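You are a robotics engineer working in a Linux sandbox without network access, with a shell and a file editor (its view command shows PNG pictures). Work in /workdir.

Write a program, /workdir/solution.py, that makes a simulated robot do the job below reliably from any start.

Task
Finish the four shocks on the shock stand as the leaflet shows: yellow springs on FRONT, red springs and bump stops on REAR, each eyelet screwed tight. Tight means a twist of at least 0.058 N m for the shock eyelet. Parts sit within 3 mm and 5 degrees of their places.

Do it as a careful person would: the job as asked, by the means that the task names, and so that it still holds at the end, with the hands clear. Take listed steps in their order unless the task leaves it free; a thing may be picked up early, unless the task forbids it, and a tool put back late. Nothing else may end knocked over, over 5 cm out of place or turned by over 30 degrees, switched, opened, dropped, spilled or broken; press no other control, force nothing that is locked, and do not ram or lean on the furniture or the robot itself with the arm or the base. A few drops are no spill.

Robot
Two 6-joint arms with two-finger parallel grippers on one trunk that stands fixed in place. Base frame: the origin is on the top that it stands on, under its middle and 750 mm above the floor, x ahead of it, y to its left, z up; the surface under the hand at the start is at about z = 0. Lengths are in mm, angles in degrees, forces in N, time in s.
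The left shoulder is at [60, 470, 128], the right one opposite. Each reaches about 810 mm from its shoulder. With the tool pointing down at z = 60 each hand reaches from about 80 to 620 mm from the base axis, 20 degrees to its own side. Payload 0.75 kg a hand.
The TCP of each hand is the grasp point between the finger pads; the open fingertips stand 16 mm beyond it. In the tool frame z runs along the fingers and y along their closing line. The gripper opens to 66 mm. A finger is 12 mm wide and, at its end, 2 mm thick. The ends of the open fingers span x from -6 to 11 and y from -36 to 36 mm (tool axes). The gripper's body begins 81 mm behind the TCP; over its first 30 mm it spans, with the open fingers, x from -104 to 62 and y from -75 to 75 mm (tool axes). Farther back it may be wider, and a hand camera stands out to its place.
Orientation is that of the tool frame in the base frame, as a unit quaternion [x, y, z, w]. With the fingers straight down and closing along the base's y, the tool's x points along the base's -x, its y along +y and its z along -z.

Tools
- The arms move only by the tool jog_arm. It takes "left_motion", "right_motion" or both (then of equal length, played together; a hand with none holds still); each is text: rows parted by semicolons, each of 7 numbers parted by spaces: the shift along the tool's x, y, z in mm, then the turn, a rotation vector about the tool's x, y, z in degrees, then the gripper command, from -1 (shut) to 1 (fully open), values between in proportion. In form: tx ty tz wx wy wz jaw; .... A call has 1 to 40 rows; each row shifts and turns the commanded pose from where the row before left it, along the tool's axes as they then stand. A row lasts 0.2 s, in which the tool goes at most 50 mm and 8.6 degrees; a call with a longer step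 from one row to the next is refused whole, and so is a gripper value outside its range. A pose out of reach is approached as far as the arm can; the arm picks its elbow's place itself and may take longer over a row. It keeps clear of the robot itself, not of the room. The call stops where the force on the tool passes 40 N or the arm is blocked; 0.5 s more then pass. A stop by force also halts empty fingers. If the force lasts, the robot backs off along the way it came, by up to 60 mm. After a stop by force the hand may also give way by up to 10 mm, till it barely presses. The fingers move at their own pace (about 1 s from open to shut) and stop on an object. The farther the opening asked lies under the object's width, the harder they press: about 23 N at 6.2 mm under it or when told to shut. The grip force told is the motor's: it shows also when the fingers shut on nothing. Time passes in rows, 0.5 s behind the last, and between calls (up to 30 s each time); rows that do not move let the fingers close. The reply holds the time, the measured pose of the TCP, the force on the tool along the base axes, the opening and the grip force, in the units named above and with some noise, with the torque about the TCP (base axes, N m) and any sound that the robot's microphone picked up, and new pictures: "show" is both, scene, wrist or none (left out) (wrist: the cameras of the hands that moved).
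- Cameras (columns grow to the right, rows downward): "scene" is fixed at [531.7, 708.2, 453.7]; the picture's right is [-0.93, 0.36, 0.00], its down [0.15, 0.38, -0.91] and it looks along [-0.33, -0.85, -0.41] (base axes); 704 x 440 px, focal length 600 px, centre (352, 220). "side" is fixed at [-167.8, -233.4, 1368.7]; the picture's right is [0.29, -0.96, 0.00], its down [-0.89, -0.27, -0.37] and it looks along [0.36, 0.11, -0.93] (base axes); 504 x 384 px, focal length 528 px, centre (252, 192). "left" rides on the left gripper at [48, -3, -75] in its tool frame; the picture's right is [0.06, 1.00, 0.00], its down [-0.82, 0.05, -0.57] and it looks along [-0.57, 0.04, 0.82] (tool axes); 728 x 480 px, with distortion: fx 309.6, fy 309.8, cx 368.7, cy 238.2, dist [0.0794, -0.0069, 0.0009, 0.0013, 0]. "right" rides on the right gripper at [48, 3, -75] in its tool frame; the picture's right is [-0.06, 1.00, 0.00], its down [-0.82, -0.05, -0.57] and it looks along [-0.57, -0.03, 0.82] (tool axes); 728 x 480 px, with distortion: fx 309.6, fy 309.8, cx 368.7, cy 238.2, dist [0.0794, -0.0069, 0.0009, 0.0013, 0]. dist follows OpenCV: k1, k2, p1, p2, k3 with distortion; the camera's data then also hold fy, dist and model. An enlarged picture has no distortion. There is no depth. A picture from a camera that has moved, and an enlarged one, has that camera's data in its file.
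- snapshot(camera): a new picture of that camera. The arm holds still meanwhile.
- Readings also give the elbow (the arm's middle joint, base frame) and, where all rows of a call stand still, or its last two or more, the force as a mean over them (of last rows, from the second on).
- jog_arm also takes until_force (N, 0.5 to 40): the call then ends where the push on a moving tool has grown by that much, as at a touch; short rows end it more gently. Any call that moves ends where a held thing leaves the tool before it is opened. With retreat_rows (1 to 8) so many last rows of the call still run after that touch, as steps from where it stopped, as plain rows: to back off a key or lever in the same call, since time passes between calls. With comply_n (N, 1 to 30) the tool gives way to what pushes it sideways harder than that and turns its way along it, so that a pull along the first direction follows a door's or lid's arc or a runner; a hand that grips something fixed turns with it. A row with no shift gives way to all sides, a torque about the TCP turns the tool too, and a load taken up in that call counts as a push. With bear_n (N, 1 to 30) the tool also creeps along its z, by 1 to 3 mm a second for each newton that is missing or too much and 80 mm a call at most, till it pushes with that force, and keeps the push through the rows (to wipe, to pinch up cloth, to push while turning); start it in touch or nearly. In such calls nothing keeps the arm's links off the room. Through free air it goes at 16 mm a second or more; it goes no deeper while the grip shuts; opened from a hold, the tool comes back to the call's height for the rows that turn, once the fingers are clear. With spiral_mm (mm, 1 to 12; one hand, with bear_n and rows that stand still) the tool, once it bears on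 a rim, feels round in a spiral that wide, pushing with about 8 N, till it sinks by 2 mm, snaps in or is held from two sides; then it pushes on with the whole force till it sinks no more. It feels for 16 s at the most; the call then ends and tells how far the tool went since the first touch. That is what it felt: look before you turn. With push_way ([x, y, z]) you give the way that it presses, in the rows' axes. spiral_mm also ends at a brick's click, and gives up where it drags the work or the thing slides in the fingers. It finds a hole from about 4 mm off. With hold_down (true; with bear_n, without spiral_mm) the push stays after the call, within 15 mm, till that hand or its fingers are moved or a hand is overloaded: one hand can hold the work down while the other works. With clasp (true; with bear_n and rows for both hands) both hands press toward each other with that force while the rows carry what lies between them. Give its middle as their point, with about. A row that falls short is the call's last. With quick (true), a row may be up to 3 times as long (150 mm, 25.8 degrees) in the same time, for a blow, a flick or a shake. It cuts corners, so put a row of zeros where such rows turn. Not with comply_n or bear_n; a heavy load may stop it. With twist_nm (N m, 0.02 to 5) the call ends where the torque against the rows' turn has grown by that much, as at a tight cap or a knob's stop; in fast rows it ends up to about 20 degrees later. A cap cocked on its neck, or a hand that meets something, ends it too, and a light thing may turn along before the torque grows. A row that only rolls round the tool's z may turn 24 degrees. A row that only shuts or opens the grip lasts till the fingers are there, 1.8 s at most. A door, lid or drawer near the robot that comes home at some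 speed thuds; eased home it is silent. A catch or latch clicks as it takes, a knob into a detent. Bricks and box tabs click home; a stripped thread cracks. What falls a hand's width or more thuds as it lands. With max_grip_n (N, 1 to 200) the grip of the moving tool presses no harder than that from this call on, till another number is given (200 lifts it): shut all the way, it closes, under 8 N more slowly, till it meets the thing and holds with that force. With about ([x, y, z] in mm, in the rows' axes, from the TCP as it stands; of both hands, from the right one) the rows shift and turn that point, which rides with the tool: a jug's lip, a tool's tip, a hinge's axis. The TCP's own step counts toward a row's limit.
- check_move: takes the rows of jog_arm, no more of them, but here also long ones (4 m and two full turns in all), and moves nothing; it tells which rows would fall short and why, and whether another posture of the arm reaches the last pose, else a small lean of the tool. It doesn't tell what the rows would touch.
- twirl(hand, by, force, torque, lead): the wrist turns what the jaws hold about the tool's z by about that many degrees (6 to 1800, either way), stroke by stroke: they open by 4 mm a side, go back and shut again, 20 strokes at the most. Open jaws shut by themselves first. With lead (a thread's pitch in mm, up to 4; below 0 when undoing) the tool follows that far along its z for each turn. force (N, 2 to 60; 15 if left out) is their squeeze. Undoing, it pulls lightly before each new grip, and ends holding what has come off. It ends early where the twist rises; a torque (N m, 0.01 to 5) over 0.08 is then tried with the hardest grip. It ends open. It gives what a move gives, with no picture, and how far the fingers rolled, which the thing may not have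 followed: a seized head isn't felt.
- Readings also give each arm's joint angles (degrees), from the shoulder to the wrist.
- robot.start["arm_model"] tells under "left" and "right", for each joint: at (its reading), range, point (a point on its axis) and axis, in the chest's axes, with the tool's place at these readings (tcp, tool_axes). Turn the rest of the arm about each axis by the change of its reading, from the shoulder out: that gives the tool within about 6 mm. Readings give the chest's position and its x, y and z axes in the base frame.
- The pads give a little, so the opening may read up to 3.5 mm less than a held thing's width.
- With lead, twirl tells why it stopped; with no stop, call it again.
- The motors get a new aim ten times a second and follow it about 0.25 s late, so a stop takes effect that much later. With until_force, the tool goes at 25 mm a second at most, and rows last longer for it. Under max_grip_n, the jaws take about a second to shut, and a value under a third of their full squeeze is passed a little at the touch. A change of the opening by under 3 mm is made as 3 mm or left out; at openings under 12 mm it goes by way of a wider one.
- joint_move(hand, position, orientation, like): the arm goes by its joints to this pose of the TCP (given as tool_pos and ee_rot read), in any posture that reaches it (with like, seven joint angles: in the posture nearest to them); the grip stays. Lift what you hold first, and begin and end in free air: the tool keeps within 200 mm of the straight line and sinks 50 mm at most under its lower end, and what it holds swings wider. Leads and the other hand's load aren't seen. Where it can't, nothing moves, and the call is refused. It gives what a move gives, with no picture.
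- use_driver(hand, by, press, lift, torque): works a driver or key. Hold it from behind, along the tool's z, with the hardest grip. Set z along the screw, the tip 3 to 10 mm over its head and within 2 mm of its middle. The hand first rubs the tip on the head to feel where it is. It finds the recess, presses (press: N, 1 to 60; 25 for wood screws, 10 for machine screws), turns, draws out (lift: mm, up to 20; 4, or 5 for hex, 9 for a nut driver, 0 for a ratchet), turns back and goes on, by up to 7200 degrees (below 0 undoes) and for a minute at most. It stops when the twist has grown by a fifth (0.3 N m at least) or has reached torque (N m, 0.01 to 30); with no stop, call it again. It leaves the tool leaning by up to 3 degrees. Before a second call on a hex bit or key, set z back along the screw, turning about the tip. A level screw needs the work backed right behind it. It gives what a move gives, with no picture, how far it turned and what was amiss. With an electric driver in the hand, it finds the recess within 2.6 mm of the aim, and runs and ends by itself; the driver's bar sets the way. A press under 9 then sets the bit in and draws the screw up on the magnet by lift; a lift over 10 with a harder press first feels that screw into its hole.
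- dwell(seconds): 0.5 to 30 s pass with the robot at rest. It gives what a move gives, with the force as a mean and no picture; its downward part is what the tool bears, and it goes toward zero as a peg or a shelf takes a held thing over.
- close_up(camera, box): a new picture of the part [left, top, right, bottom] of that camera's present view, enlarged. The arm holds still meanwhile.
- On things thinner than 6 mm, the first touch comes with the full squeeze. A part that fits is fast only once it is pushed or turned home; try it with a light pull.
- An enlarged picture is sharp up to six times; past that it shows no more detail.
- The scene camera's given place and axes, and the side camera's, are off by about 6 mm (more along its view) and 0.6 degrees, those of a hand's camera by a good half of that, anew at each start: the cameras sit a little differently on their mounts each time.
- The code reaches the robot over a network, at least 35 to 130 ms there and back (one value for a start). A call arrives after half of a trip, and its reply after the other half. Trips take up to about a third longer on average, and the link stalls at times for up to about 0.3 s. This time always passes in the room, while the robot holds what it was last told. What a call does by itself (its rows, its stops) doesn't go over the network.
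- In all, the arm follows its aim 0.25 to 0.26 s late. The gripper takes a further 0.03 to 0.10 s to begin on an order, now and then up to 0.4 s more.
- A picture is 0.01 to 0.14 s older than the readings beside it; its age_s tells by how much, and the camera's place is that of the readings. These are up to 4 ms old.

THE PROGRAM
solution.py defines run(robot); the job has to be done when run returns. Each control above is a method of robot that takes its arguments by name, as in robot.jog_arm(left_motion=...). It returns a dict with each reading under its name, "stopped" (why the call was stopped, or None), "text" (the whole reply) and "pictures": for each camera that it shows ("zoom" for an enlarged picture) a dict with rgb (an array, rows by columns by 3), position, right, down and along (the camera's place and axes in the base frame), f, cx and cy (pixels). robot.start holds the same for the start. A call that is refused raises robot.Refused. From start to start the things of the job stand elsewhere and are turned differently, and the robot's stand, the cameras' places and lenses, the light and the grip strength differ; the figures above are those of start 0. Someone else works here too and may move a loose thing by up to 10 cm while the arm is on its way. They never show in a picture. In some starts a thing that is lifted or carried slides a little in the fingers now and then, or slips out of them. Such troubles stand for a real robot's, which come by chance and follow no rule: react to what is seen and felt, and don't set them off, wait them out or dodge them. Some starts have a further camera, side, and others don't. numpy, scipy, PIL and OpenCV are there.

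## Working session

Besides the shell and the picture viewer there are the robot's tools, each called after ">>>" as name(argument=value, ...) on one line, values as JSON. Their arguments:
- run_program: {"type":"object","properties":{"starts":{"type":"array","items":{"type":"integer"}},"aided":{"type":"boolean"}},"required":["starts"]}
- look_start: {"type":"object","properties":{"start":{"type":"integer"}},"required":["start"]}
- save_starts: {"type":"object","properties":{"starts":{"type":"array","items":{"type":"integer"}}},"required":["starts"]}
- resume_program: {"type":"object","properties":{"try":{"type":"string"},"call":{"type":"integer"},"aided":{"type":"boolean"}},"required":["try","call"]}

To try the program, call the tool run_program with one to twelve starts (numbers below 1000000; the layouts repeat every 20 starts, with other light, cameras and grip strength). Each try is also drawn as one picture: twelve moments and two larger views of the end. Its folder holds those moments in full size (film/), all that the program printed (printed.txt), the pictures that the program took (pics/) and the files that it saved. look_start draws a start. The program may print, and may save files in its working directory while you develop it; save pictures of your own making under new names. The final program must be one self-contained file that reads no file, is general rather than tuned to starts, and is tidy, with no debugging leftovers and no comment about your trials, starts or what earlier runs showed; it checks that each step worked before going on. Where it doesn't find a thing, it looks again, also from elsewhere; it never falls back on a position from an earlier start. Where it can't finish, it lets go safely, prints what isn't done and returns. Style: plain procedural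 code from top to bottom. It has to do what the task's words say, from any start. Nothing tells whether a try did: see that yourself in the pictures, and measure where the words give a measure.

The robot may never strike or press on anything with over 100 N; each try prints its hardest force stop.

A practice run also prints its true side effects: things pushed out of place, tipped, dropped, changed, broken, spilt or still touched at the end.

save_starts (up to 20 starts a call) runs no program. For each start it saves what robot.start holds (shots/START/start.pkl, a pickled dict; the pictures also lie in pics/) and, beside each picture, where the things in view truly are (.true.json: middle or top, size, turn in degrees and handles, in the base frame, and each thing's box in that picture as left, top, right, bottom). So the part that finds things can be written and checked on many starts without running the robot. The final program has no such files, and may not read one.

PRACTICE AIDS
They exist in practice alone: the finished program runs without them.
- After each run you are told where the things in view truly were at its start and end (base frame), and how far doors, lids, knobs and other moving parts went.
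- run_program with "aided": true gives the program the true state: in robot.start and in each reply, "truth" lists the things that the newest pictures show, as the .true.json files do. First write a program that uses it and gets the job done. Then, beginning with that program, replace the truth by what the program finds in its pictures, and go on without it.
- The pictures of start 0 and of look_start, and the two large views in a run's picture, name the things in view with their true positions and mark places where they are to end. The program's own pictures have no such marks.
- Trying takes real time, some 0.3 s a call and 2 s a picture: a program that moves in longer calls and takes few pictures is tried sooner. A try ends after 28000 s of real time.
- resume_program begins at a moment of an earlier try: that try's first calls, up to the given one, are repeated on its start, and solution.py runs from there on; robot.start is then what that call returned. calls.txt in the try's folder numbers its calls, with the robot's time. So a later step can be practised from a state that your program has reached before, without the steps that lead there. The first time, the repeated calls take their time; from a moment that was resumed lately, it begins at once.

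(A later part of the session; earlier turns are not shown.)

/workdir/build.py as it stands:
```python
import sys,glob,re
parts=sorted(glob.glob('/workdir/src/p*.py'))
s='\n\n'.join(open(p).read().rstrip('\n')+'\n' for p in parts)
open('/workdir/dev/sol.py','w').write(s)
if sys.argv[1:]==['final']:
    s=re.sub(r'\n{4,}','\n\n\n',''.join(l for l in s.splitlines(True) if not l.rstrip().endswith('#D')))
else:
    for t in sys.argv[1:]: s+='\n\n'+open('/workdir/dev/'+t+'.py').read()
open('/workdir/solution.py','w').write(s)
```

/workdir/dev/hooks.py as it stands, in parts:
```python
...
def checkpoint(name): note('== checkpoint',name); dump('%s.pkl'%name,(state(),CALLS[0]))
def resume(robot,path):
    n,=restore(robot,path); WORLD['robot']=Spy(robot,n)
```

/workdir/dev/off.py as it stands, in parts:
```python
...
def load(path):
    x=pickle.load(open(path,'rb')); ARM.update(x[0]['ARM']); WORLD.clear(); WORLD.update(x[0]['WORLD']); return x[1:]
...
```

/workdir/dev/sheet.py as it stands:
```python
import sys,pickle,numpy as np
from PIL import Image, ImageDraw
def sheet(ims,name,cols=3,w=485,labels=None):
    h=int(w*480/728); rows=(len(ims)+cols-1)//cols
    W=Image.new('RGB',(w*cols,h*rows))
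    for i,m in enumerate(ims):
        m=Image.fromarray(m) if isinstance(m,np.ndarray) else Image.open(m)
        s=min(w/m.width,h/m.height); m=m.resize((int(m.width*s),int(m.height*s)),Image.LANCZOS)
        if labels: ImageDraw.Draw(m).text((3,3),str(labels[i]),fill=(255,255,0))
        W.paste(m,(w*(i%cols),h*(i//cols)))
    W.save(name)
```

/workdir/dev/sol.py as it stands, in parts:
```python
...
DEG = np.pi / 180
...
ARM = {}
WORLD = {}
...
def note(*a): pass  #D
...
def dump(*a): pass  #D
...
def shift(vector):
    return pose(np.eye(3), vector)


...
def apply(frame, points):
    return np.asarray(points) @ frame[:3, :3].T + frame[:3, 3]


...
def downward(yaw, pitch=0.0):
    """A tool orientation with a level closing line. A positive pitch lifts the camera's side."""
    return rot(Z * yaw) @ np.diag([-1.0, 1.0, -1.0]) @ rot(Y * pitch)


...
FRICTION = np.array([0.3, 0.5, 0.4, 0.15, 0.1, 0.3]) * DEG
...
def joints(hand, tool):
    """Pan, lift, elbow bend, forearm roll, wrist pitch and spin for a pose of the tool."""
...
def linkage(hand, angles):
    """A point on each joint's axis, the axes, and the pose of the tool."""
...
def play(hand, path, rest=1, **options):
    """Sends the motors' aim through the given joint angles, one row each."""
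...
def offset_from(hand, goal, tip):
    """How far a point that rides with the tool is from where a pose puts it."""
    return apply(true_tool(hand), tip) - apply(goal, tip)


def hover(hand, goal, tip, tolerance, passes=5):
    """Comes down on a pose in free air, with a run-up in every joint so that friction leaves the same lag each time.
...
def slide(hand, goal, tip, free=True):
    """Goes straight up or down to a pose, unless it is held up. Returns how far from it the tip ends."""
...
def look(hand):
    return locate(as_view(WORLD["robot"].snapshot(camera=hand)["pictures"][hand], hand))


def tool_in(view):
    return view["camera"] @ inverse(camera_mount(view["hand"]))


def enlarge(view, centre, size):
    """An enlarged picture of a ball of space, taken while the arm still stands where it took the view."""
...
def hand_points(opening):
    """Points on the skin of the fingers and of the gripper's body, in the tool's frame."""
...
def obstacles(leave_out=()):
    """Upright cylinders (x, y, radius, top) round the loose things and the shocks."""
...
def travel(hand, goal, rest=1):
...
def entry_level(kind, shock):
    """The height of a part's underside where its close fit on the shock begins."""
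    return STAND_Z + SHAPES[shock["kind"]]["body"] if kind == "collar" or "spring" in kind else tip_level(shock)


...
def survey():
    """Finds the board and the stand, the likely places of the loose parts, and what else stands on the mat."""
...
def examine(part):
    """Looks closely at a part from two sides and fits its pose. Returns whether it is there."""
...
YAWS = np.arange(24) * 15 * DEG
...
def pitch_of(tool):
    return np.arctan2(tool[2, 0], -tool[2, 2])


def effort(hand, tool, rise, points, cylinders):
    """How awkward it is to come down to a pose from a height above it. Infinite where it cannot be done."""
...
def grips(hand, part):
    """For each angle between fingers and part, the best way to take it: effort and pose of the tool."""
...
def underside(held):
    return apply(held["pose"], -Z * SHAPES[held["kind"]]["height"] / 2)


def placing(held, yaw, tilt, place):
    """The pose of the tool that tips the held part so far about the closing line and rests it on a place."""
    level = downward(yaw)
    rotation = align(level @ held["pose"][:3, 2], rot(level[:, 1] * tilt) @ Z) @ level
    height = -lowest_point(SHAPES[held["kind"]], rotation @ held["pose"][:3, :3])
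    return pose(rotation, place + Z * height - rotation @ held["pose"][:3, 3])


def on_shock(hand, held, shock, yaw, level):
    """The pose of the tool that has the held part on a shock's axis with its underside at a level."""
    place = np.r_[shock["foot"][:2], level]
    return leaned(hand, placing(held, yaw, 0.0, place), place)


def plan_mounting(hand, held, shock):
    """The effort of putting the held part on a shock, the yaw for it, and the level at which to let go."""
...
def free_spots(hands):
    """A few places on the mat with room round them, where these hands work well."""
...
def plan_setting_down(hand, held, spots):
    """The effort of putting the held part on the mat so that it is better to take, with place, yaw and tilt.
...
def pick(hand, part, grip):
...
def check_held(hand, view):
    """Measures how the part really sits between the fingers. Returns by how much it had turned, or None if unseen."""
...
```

View /workdir/v/a.png

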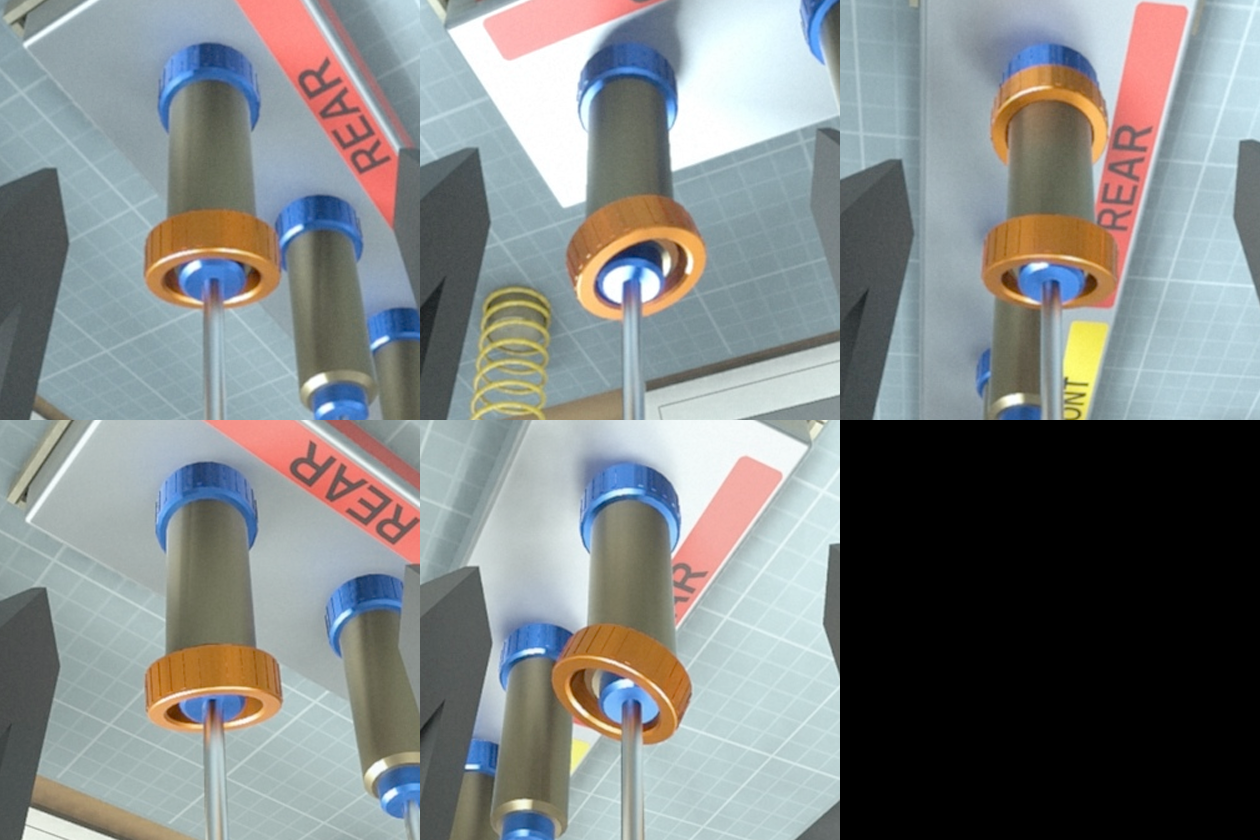

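```bash
cd /workdir; cat > dev/e1.py <<'E'
def measure(hand):
    held=ARM[hand]['held']; view=look(hand); z=enlarge(view,apply(tool_in(view),held['pose'][:3,3]),60); check_held(hand,z)
def sink(hand,tip,depth,spins,rest=1):
    arm=ARM[hand]; now=joints(hand,arm['read']); points,axes,tool=linkage(hand,now)
    d=depth/-np.cross(axes[1],apply(tool,tip)-points[1])[2]
    start=now-arm['sag']-arm['bias']; n=len(spins); path=[]
    for i,s in enumerate(spins):
        a=start.copy(); a[1]+=FRICTION[1]+d*(i+1)/n; a[5]+=s*DEG; path.append(a)
    play(hand,path,rest); return (joints(hand,arm['read'])-now)/DEG
def run(robot):
    resume(robot,'026_start1/survey.pkl'); shock=WORLD['shocks'][0]; hand='right'
    part=[p for p in WORLD['parts'] if p['kind']=='collar' and abs(p['pose'][0,3]-286)<10][0]; examine(part)
    cost,grip=min([g for g in grips(hand,part) if abs(pitch_of(g[1])-PITCH*DEG)<0.05],key=lambda g:g[0])
    pick(hand,part,grip); held=ARM[hand]['held']; cost,yaw,release=plan_mounting(hand,held,shock); entry=entry_level('collar',shock)
    travel(hand,on_shock(hand,held,shock,yaw,163),rest=3); measure(hand); tip=underside(held)
    hover(hand,on_shock(hand,held,shock,yaw,151),tip,0.8); slide(hand,on_shock(hand,held,shock,yaw,entry+14),tip)
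    checkpoint('ready'); dump('x.pkl',(yaw,))
    for mode,e in TRIALS:
        tip=underside(held); goal=on_shock(hand,held,shock,yaw,entry+3); level=downward(yaw)
        hover(hand,shift(level[:,0]*e)@goal,tip,0.5,4); o=offset_from(hand,goal,tip); note('TRIAL',mode,e,'offset',o@level)
        spins={'plain':[0]*6,'twist':[8,16,8,0,-8,-16,-8,0]*2}[mode]
        j=sink(hand,tip,o[2]+3+9,spins); o=offset_from(hand,goal,tip); note('  depth',-o[2]-3,o@level,j,ARM[hand]['force'])
        for k in range(2):
            if -o[2]-3<7:
                j=sink(hand,tip,4,[8,16,8,0,-8,-16,-8,0]); o=offset_from(hand,goal,tip); note('  again',-o[2]-3,o@level,j,ARM[hand]['force'])
        slide(hand,on_shock(hand,held,shock,yaw,entry+14),tip,False); measure(hand)
PITCH=0
TRIALS=[('twist',1.2),('twist',-1.2),('twist',1.8),('twist',-1.8),('twist',0),('plain',0),('plain',0),('plain',1.2),('plain',-1.2),('plain',1.8)]
E
python3 build.py hooks e1
```

```text
(no output)
```

>>> resume_program(try="026_start1", call=47)

```text
start 1: the program ran to its end; ended at 284 s after 101 calls; force stops 0; side effects: shock collar is still touched; picture: runs/027_start1/film.png
truly, at the start (base frame, mm): preload collar middle [231.0, 224.0, 21.0], turned 145.0 degrees; short spring middle [430.0, 243.0, 47.0], turned -90.0 degrees; spring cup middle [237.0, -43.0, 22.0], turned -75.0 degrees; preload collar middle [286.0, -170.0, 21.0], turned 25.0 degrees; short spring middle [430.0, -135.0, 47.0], turned -90.0 degrees; spring cup middle [177.0, -112.0, 6.0], turned 143.0 degrees; preload collar middle [221.0, 45.0, 21.0], turned 100.0 degrees; long spring middle [408.0, 190.0, 54.0], turned -179.0 degrees; spring cup middle [253.0, 120.0, 22.0], turned 106.0 degrees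; bump stop middle [430.0, 301.0, 22.0], turned -90.0 degrees; preload collar middle [207.0, -300.0, 5.0], turned -68.0 degrees; long spring middle [415.0, -176.0, 54.0], turned 122.0 degrees; spring cup middle [322.0, -282.0, 22.0], turned 21.0 degrees; bump stop middle [430.0, -251.0, 22.0], turned -90.0 degrees; shock eyelet middle [291.0, 306.0, 21.0], turned 30.0 degrees; shock eyelet middle [270.0, -251.0, 30.0], turned -90.0 degrees
truly, at the end (base frame, mm): preload collar middle [231.0, 224.0, 21.0], turned 145.0 degrees; short spring middle [430.0, 243.0, 47.0], turned -90.0 degrees; spring cup middle [237.0, -43.0, 22.0], turned -75.0 degrees; preload collar middle [350.0, -58.0, 112.0], turned 30.0 degrees; short spring middle [430.0, -135.0, 47.0], turned -90.0 degrees; spring cup middle [177.0, -112.0, 6.0], turned 143.0 degrees; preload collar middle [221.0, 45.0, 21.0], turned 100.0 degrees; long spring middle [408.0, 190.0, 54.0], turned -179.0 degrees; spring cup middle [253.0, 120.0, 22.0], turned 106.0 degrees; bump stop middle [430.0, 301.0, 22.0], turned -90.0 degrees; preload collar middle [207.0, -300.0, 5.0], turned -68.0 degrees; long spring middle [415.0, -176.0, 54.0], turned 122.0 degrees; spring cup middle [322.0, -282.0, 22.0], turned 21.0 degrees; bump stop middle [430.0, -251.0, 22.0], turned -90.0 degrees; shock eyelet middle [291.0, 306.0, 21.0], turned 30.0 degrees; shock eyelet middle [270.0, -251.0, 30.0], turned -90.0 degrees
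```

```bash
cd /workdir; grep -E "TRIAL|depth|again|held|!!" runs/027_start1/log.txt | cut -c1-170
```

```text
  64   74 held [ 0.40  0.40  0.33] [-0.02  0.26  0.00] (108.81 0.56) (108.90 0.56)
  70   84 TRIAL twist 1.20 offset [ 1.32 -0.06  2.63]
  71   90   depth 8.60 [ 0.87 -0.05 11.60] [-0.04  0.91  0.18  0.08 -0.47 -0.55] [-0.20 -0.60  1.50]
  75   96 held [ 0.02  0.01  0.02] [ 0.01  0.12 -0.00] (75.15 0.45) (75.16 0.45)
  77  100 TRIAL twist -1.20 offset [-1.25  0.20 -1.29]
  78  106   depth 10.51 [ 1.05 -0.57 13.51] [-0.06  1.36  0.52  0.05 -0.19 -0.57] [-2.00 -4.20 -0.20]
  82  112 held [ 0.00  0.01  0.02] [-0.01  0.13  0.00] (80.67 0.46) (80.78 0.46)
  84  116 TRIAL twist 1.80 offset [ 1.99 -0.36 -0.87]
  85  122   depth 6.01 [ 1.35 -0.15  9.01] [ 0.02  1.02  0.15 -0.02 -0.51 -0.48] [-0.90 -2.00 -0.40]
  86  127   again 9.64 [ 1.08 -0.27 12.64] [-0.02  0.40  0.02  0.00 -0.16 -0.53] [-2.20 -4.00  0.00]
  90  133 held [ 0.01  0.00 -0.02] [-0.01 -0.29  0.00] (72.23 0.44) (72.59 0.44)
  94  143 TRIAL twist -1.80 offset [-1.16  0.02  0.90]
  95  149   depth 9.97 [ 0.43 -0.65 12.97] [-0.06  1.23  0.21  0.03 -0.01 -0.57] [-0.70 -0.10  2.90]
  99  156 held [-0.01 -0.01  0.02] [-0.01 -0.01  0.00] (76.54 0.45) (76.62 0.45)
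 103  167 TRIAL twist 0 offset [ 0.50 -0.51  0.67]
 104  175   depth 7.38 [ 0.50 -0.92 10.38] [ 0.03  1.05  0.08 -0.16 -0.24 -0.47] [ 0.10 -1.40  0.40]
 108  181 held [ 0.33 -0.04  4.82] [ 0.01  0.83 -0.00] (-39.08 0.07) (81.27 0.46)
 110  186 TRIAL plain 0 offset [-0.29 -0.30  0.21]
 111  188   depth 2.57 [-0.15 -0.27  5.57] [-0.01  0.57  0.06  0.03 -0.12 -0.16] [-0.80 -1.60  4.80]
 112  192   again 5.63 [ 0.41 -0.55  8.63] [-0.02  0.41 -0.11  0.02  0.21 -0.75] [-3.20 -2.70 -0.80]
 113  195   again 9.68 [ 0.83 -0.40 12.68] [ 0.02  0.49 -0.06  0.01  0.08 -0.64] [-1.90 -4.30 -0.80]
 117  203 held [ 0.01  0.04 -0.03] [-0.00  0.14  0.00] (80.79 0.46) (80.59 0.46)
 118  205 TRIAL plain 0 offset [ 0.13 -0.35 -0.07]
 119  207   depth 6.26 [ 0.72 -0.77  9.26] [ 0.02  1.13 -0.13 -0.13  0.14 -0.01] [-2.70 -1.80  0.30]
 120  211   again 9.50 [ 1.06 -0.93 12.50] [ 0.03  0.29  0.12 -0.09 -0.11 -0.57] [-0.40  0.40  0.20]
 124  216 held [ 0.02 -0.01 -0.03] [-0.02  0.05  0.00] (78.76 0.46) (78.97 0.46)
 125  218 TRIAL plain 1.20 offset [ 0.95  0.25 -0.19]
 126  220   depth 8.87 [ 1.20 -0.75 11.87] [-0.06  1.49 -0.22 -0.11  0.13 -0.09] [-1.90 -4.00 -1.00]
 130  227 held [ 0.01  0.01 -0.03] [ 0.01 -0.01 -0.00] (79.83 0.46) (80.09 0.46)
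 134  236 TRIAL plain -1.20 offset [ 0.14 -0.46  2.93]
 135  238   depth 10.56 [ 1.10 -0.90 13.56] [-0.04  1.12  0.13  0.03 -0.07 -0.04] [-3.30 -4.10 -0.40]
 139  244 held [ 0.00 -0.00 -0.02] [ 0.01  0.00 -0.00] (81.09 0.46) (81.20 0.46)
 142  250 TRIAL plain 1.80 offset [ 1.63 -0.10 -0.98]
 143  253   depth 5.42 [ 1.35 -0.81  8.42] [ 0.01  0.99  0.12 -0.20 -0.33  0.03] [ 1.70  0.70  2.00]
 144  258   again 8.25 [ 1.38 -0.91 11.25] [-0.01  0.30  0.03  0.01 -0.08 -0.27] [-0.10 -2.80  0.30]
 148  264 held [ 0.01  0.01 -0.03] [-0.00  0.03  0.00] (78.92 0.46) (79.09 0.46)
```

```bash
cd /workdir; sed -i 's/^PITCH=0/PITCH=-30/' dev/e1.py; python3 build.py hooks e1
```

```text
(no output)
```

>>> resume_program(try="026_start1", call=47)

```text
start 1: the program ran to its end; ended at 285 s after 100 calls; force stops 0; side effects: shock collar is still touched; picture: runs/028_start1/film.png
truly, at the start (base frame, mm): preload collar middle [231.0, 224.0, 21.0], turned 145.0 degrees; short spring middle [430.0, 243.0, 47.0], turned -90.0 degrees; spring cup middle [237.0, -43.0, 22.0], turned -75.0 degrees; preload collar middle [286.0, -170.0, 21.0], turned 25.0 degrees; short spring middle [430.0, -135.0, 47.0], turned -90.0 degrees; spring cup middle [177.0, -112.0, 6.0], turned 143.0 degrees; preload collar middle [221.0, 45.0, 21.0], turned 100.0 degrees; long spring middle [408.0, 190.0, 54.0], turned -179.0 degrees; spring cup middle [253.0, 120.0, 22.0], turned 106.0 degrees; bump stop middle [430.0, 301.0, 22.0], turned -90.0 degrees; preload collar middle [207.0, -300.0, 5.0], turned -68.0 degrees; long spring middle [415.0, -176.0, 54.0], turned 122.0 degrees; spring cup middle [322.0, -282.0, 22.0], turned 21.0 degrees; bump stop middle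 [430.0, -251.0, 22.0], turned -90.0 degrees; shock eyelet middle [291.0, 306.0, 21.0], turned 30.0 degrees; shock eyelet middle [270.0, -251.0, 30.0], turned -90.0 degrees
truly, at the end (base frame, mm): preload collar middle [231.0, 224.0, 21.0], turned 145.0 degrees; short spring middle [430.0, 243.0, 47.0], turned -90.0 degrees; spring cup middle [237.0, -43.0, 22.0], turned -75.0 degrees; preload collar middle [351.0, -59.0, 114.0], turned -43.0 degrees; short spring middle [430.0, -135.0, 47.0], turned -90.0 degrees; spring cup middle [177.0, -112.0, 6.0], turned 143.0 degrees; preload collar middle [221.0, 45.0, 21.0], turned 100.0 degrees; long spring middle [408.0, 190.0, 54.0], turned -179.0 degrees; spring cup middle [253.0, 120.0, 22.0], turned 106.0 degrees; bump stop middle [430.0, 301.0, 22.0], turned -90.0 degrees; preload collar middle [207.0, -300.0, 5.0], turned -68.0 degrees; long spring middle [415.0, -176.0, 54.0], turned 122.0 degrees; spring cup middle [322.0, -282.0, 22.0], turned 21.0 degrees; bump stop middle [430.0, -251.0, 22.0], turned -90.0 degrees; shock eyelet middle [291.0, 306.0, 21.0], turned 30.0 degrees; shock eyelet middle [270.0, -251.0, 30.0], turned -90.0 degrees
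```

```bash
cd /workdir; grep -E "TRIAL|depth|again|held|!!" runs/028_start1/log.txt | cut -c1-170
```

```text
  65   29 held [ 1.14  0.43  0.52] [-0.09 -0.15  0.48] (93.86 0.54) (97.98 0.55)
  73   44 TRIAL twist 1.20 offset [ 1.37 -0.38 -1.68]
  74   50   depth 7.52 [  0.37   0.13  10.52] [ 0.03  1.60 -0.25  0.29  0.02 -0.27] [-2.10 -0.10  0.10]
  78   56 held [ 0.05  0.07 -0.06] [-0.05 -0.13  0.25] (73.42 0.46) (78.78 0.48)
  79   58 TRIAL twist -1.20 offset [-0.94 -0.13 -0.83]
  80   63   depth 8.73 [  0.45   0.10  11.73] [-0.09  1.42 -0.03 -0.02  0.17 -0.71] [-0.30 -0.90  1.60]
  84   68 held [ 0.05 -0.01 -0.05] [-0.01  0.01  0.04] (65.87 0.43) (66.22 0.44)
  85   70 TRIAL twist 1.80 offset [ 2.05  0.22 -1.33]
  86   76   depth 5.43 [ 0.89  0.43  8.43] [ 0.10  1.34 -0.33  0.01  0.05 -0.16] [-1.20  0.50  0.50]
  87   80   again 8.20 [  0.76   0.63  11.20] [-0.00  0.37 -0.07  0.09  0.08 -0.66] [-0.30 -0.50  0.60]
  91   85 held [ 0.06  0.02 -0.06] [-0.00 -0.02  0.01] (72.36 0.46) (73.03 0.46)
  93   89 TRIAL twist -1.80 offset [-1.61  0.27 -0.31]
  94   96   depth 4.76 [-1.27  0.01  7.76] [-0.10  1.08 -0.26  0.08  0.30 -0.72] [-2.50 -3.50  4.30]
  95  101   again 7.35 [-0.34  0.22 10.35] [-0.01  0.33 -0.16 -0.26  0.40 -0.58] [-2.10 -3.70  1.90]
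  99  107 held [ 0.13  0.04  0.04] [-0.27 11.41  2.07] (-6.95 0.17) (60.01 0.46)
 100  109 TRIAL twist 0 offset [ 0.07 -0.27 -1.12]
 101  115   depth 6.63 [ 0.15  0.70  9.63] [ 0.05  1.34 -0.23 -0.19  0.32 -0.35] [-1.70 -0.90  0.00]
 102  119   again 8.68 [  0.20   0.47  11.68] [-0.06  0.37 -0.26 -0.16  0.32 -0.13] [-1.60 -1.40  0.90]
 106  125 held [ 0.07 -0.00 -0.04] [ 0.02  0.01 -0.13] (60.28 0.46) (62.17 0.47)
 107  127 TRIAL plain 0 offset [-0.22 -0.28 -1.71]
 108  130   depth 7.36 [  0.31   0.18  10.36] [-0.03  1.43 -0.07  0.02  0.10  0.06] [-0.80 -0.80  1.00]
 112  136 held [ 0.03  0.00 -0.06] [ 0.04 -0.03 -0.30] (62.52 0.47) (63.04 0.47)
 115  143 TRIAL plain 0 offset [-0.47 -0.20  0.05]
 116  146   depth 8.81 [  0.04   0.12  11.81] [-0.06  1.42 -0.10  0.07  0.14 -0.23] [-0.60 -2.80  1.70]
 120  151 held [-0.04 -0.06  0.06] [-0.07  4.31  0.33] (53.88 0.46) (64.64 0.52)
 121  154 TRIAL plain 1.20 offset [ 1.01 -0.06 -0.09]
 122  156   depth 7.43 [  0.47   0.15  10.43] [ 0.04  1.41 -0.30 -0.09  0.14  0.00] [-2.70 -1.00  0.30]
 126  163 held [ 0.05 -0.01 -0.07] [-0.01  0.31  0.04] (57.41 0.48) (58.99 0.49)
 130  170 TRIAL plain -1.20 offset [-1.21  0.48  1.89]
 131  173   depth 3.31 [-1.02 -0.25  6.31] [-0.17  0.65 -0.14  0.26  0.19 -0.18] [-1.70 -4.50  5.30]
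 132  177   again 6.39 [-0.01 -0.74  9.39] [-0.13  0.32  0.03 -0.04  0.07 -0.45] [-1.00 -0.90  1.10]
 133  181   again 9.65 [ 0.17 -0.95 12.65] [-0.04  0.43 -0.11 -0.11  0.08 -0.02] [-2.50 -2.30  1.00]
 137  187 held [-0.07  0.01 -0.05] [ 0.01  2.67 -0.28] (49.94 0.45) (54.42 0.47)
 141  197 TRIAL plain 1.80 offset [ 1.96 -1.83 -0.56]
 142  199   depth 6.80 [ 0.36 -0.35  9.80] [ 0.17  1.36 -0.07  0.59 -0.02 -0.19] [-1.60 -0.80  1.20]
 143  204   again 9.08 [-0.21 -0.81 12.08] [-0.05  0.40 -0.07  0.46  0.03 -1.12] [ 0.10  0.70  1.00]
 147  211 held [ 0.05  0.01 -0.08] [ 0.01  0.32 -0.10] (47.97 0.44) (49.59 0.45)
```

```bash
cd /workdir
tail -22 runs/026_start0/log.txt | cut -c1-200; cat > dev/t28.py <<'E'
from off import *
load('/workdir/runs/026_start0/fail.pkl')
held=ARM['right']['held']; print(held, pitch_of(placing(held,0,0,np.zeros(3)))/DEG)
sp=free_spots(('right','right')); print(sp, WORLD['board'], WORLD['stand'])
print(plan_setting_down('right',held,sp))
pts=hand_points(39); cyl=obstacles()
for t in (0,8,-8):
  tool=placing(held,0,t*DEG,sp[0][1]); print(t,pitch_of(tool)/DEG,apply(tool,pts)[:,2].min(),[round(effort('right',placing(held,y,t*DEG,sp[0][1]),35,pts,cyl),1) for y in YAWS[::2]])
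E
python3 dev/t28.py; ls dev; cat dev/t25.py
```

```text
 103  189 nudge [-0.14 -0.51 -0.46] [ 0.00  0.79  1.54  0.46 -1.93 -1.20] [-0.03 -0.18  0.34  0.01 -0.33 -0.05] [ 0.40  0.60  1.70] 25.90
 104  191 nudge [-0.45  0.70  2.88] [ 0.00  1.04  1.09  0.47 -1.60 -1.26] [-0.03 -0.29 -0.05  0.29  0.17 -0.09] [ 0.00 -1.80  7.90] 25.90
 105  195 nudge [-1.00  1.27  9.22] [ 0.00  1.09  1.17  0.16 -1.78 -1.04] [-0.31 -0.81 -0.29  1.04  0.93 -0.25] [-3.00 -5.20 14.10] 26.20
 105  195 blocked
 106  197 nudge [-0.39  1.29 -2.18] [ 0.00 -0.72 -2.07 -1.19  2.67  1.94] [ 0.05  0.61 -0.34  0.28  0.35 -0.40] [-1.10  0.00 -2.30] 26.20
 107  199 nudge [-0.20  0.65 -3.44] [ 0.00 -1.47 -1.33 -0.80  1.76  1.87] [ 0.01  0.49  0.05  0.24 -0.09 -0.16] [ 0.70 -0.70 -2.40] 26.20
 108  200 nudge [ 0.02  0.54 -3.29] [ 0.00 -1.23 -1.84 -0.62  2.25  1.53] [-0.01  0.56 -0.08  0.20  0.07 -0.12] [-0.40  0.00 -1.70] 26.20
 109  202 nudge [-0.25 -0.77 -2.86] [ 0.00 -1.18 -1.84 -0.48  2.12  1.44] [ 0.02  0.42 -0.09 -0.20  0.28  0.36] [-0.10  0.20 -3.00] 26.20
 109  202 mount collar -84.00 120.00 2.00 1.61
 112  206 held [-0.98  0.06 -3.65] [-0.40  5.33  4.70] (55.82 0.42) (98.20 0.59)
 112  206 stand [ 0.03  0.13 -0.00] [ 0.01  0.00  0.12] 99.88 0.30
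 112  207 TROUBLE there is no place to put the collar down
 112  207 TROUBLE there is no place to put the collar down
 112  207 TROUBLE there is no place to put the collar down
 112  207 TROUBLE there is no place to put the collar down
 112  207 Traceback (most recent call last):
  File "solution.py", line 1700, in work
    else: raise Trouble('gave up')
          ^^^^^^^^^^^^^^^^^^^^^^^^
<run_path>.Trouble: gave up

 112  207 == checkpoint fail
{'kind': 'collar', 'pose': array([[-0.70, -0.43, -0.57,  4.78],
       [-0.49,  0.87, -0.05,  0.80],
       [ 0.52,  0.24, -0.82, 10.77],
       [ 0.00,  0.00,  0.00,  1.00]]), 'width': 27.0} -34.74355702422994
[(np.float64(0.40666555677778043), array([ 240.00, -135.00,   16.00])), (np.float64(0.4511213032928522), array([ 240.00, -180.00,   16.00])), (np.float64(0.45491849714507215), array([240.00, -90.00,  16.00])), (np.float64(0.5559219956282662), array([ 240.00, -225.00,   16.00])), (np.float64(0.6029599065103121), array([240.00, -45.00,  16.00]))] (array([ 208.00, -390.50]), array([ 491.00,  231.50])) (array([ 313.77, -199.74]), array([ 386.26,   40.40]))
(inf, None, None, None)
0 -34.74355702422994 13.403325079061368 [inf, inf, inf, inf, inf, inf, inf, inf, inf, inf, inf, inf]
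8 -26.732540393071595 15.16100530929399 [inf, np.float64(2.2), np.float64(1.3), np.float64(1.1), np.float64(1.4), np.float64(1.9), np.float64(1.3), inf, inf, np.float64(1.5), np.float64(2.0), inf]
-8 -42.75158955104417 15.39134310562098 [inf, inf, inf, np.float64(1.6), inf, inf, inf, inf, inf, np.float64(1.7), inf, inf]
__pycache__
base.py
cal
collect.py
e1.py
e2.py
e3.py
e4.py
grid.py
hooks.py
k.py
kin.py
meas.py
off.py
r1.py
sheet.py
sol.py
t1.py
t10.py
t11.py
t12.py
t13.py
t14.py
t15.py
t16.py
t17.py
t18.py
t19.py
t2.py
t20.py
t21.py
t22.py
t23.py
t24.py
t25.py
t26.py
t27.py
t28.py
t3.py
t4.py
t5.py
t6.py
t7.py
t8.py
t9.py
vs.py
from off import *
cv2.setNumThreads(1)
import os
def scene(n):
    V,off=load(RUNS[n]+'/survey2.pkl'); b,M,T,c=pickle.load(open('/workdir/v/m%d.pkl'%n,'rb'))
    if os.path.exists('/workdir/v/parts%d.pkl'%n): parts=pickle.load(open('/workdir/v/parts%d.pkl'%n,'rb'))
    else:
        odd=[(p,vs) for p,vs in close(n) if p['kind']!='shock']; parts=[]
        for p in WORLD['parts']:
            f=p['pose']; t=p['truth']
            if t['tilt']!=0 or p['kind']=='eyelet':
                m=[vs for q,vs in odd if np.allclose(q['pose'],f)]
                if m and len(m[0])==2:
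                    for v in m[0]:
                        if v['cx']%1==0 or 1: pass
                    f=find_pose(p['kind'],m[0],f[:3,3],levels_at(f[:3,3]),5)[0]
                    if p['kind'] not in('cup','eyelet') and f[2,2]<0: f=f@HALF_TURN
                else: f=f@pose(rot(Z*np.random.rand()*3),[0,0,0])
            parts.append({'kind':p['kind'],'pose':f,'strength':1})
        for d in (-276,276):
            for x in (0,-80):
                if sum(p['kind']=='eyelet' for p in parts)<4 and not any(p['kind']=='eyelet' and np.linalg.norm(p['pose'][:2,3]-c-[x,d])<30 for p in parts): parts.append({'kind':'eyelet','pose':pose(rot(Z*np.random.rand()*3),[*c+[x,d],30.2]),'strength':1})
        pickle.dump(parts,open('/workdir/v/parts%d.pkl'%n,'wb'))
    WORLD.update(board=b,parts=parts,lumps=[[*c+[80,d],10,PEG_TOP] for d in(-218,-160,160,218) if min(np.linalg.norm(p['pose'][:2,3]-c-[80,d]) for p in parts)>10],working=None,shocks=[{"kind": "REAR" if a < 0 else "FRONT", "along": a, "parts": {}} for a in SHOCK_PLACES])
    WORLD.update(pegs=[p['pose'][:2,3] for p in parts if p['kind'] not in('cup','collar')],leaflet=(c[0]+175,c[1]-230,c[1]+230))
    for p in parts: p['failed grips']=[]
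    place_stand(shift([*c,STAND_Z]))
if __name__=='__main__':
  for n in map(int,sys.argv[1:]):
    scene(n); out=[]; t0=time.time()
    for kind in STEPS:
        for shock in sorted(missing(kind),key=lambda s:s['foot'][1]):
            ps=[p for p in WORLD['parts'] if p['kind']==kind]
            if not ps: shock['parts'][kind]=seat_level(kind,shock); continue
            part=min(ps,key=lambda p:p['pose'][1,3]); txt=''; tl=tilt_of(part['pose'])/DEG
            for i in range(4):
                try: hand,grip=choose_grip(part,shock)
                except Trouble as e: txt+=' FAIL %s'%part['pose'][:3,3].round(); forget(part); break
                WORLD['working']=hand; held=as_held(part,grip); forget(part); cost,yaw,rel=plan_mounting(hand,held,shock); txt+=' %s%d'%(hand[0],round(pitch_of(grip)/DEG))
                if yaw is not None: txt+='>M%.1f/%d'%(cost,rel-seat_level(kind,shock)); break
                cost,spot,yaw,tilt_=plan_setting_down(hand,held,free_spots((hand,hand_beside(shock)))); T=placing(held,yaw,tilt_,spot)
                txt+='>S%.1f(%d,%d t%d p%d)'%(cost,*spot[:2],round(tilt_/DEG),round(pitch_of(T)/DEG)); f=T@held['pose']
                if abs(tilt_)<1: f[:3,:3]=align(f[:3,2],Z)@f[:3,:3]; f[2,3]=MAT_Z+SHAPES[kind]['height']/2
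                part={'kind':kind,'pose':f,'strength':np.inf,'failed grips':[]}; WORLD['parts'].append(part)
            shock['parts'][kind]=seat_level(kind,shock); out+=['%s%s%s'%(kind[:3],'[%d]'%tl if tl>5 else '',txt)] if tl>5 or 'S' in txt or 'FAIL' in txt or cost>2.6 else []
    print(n,'%.0fs'%(time.time()-t0),'; '.join(out))
```

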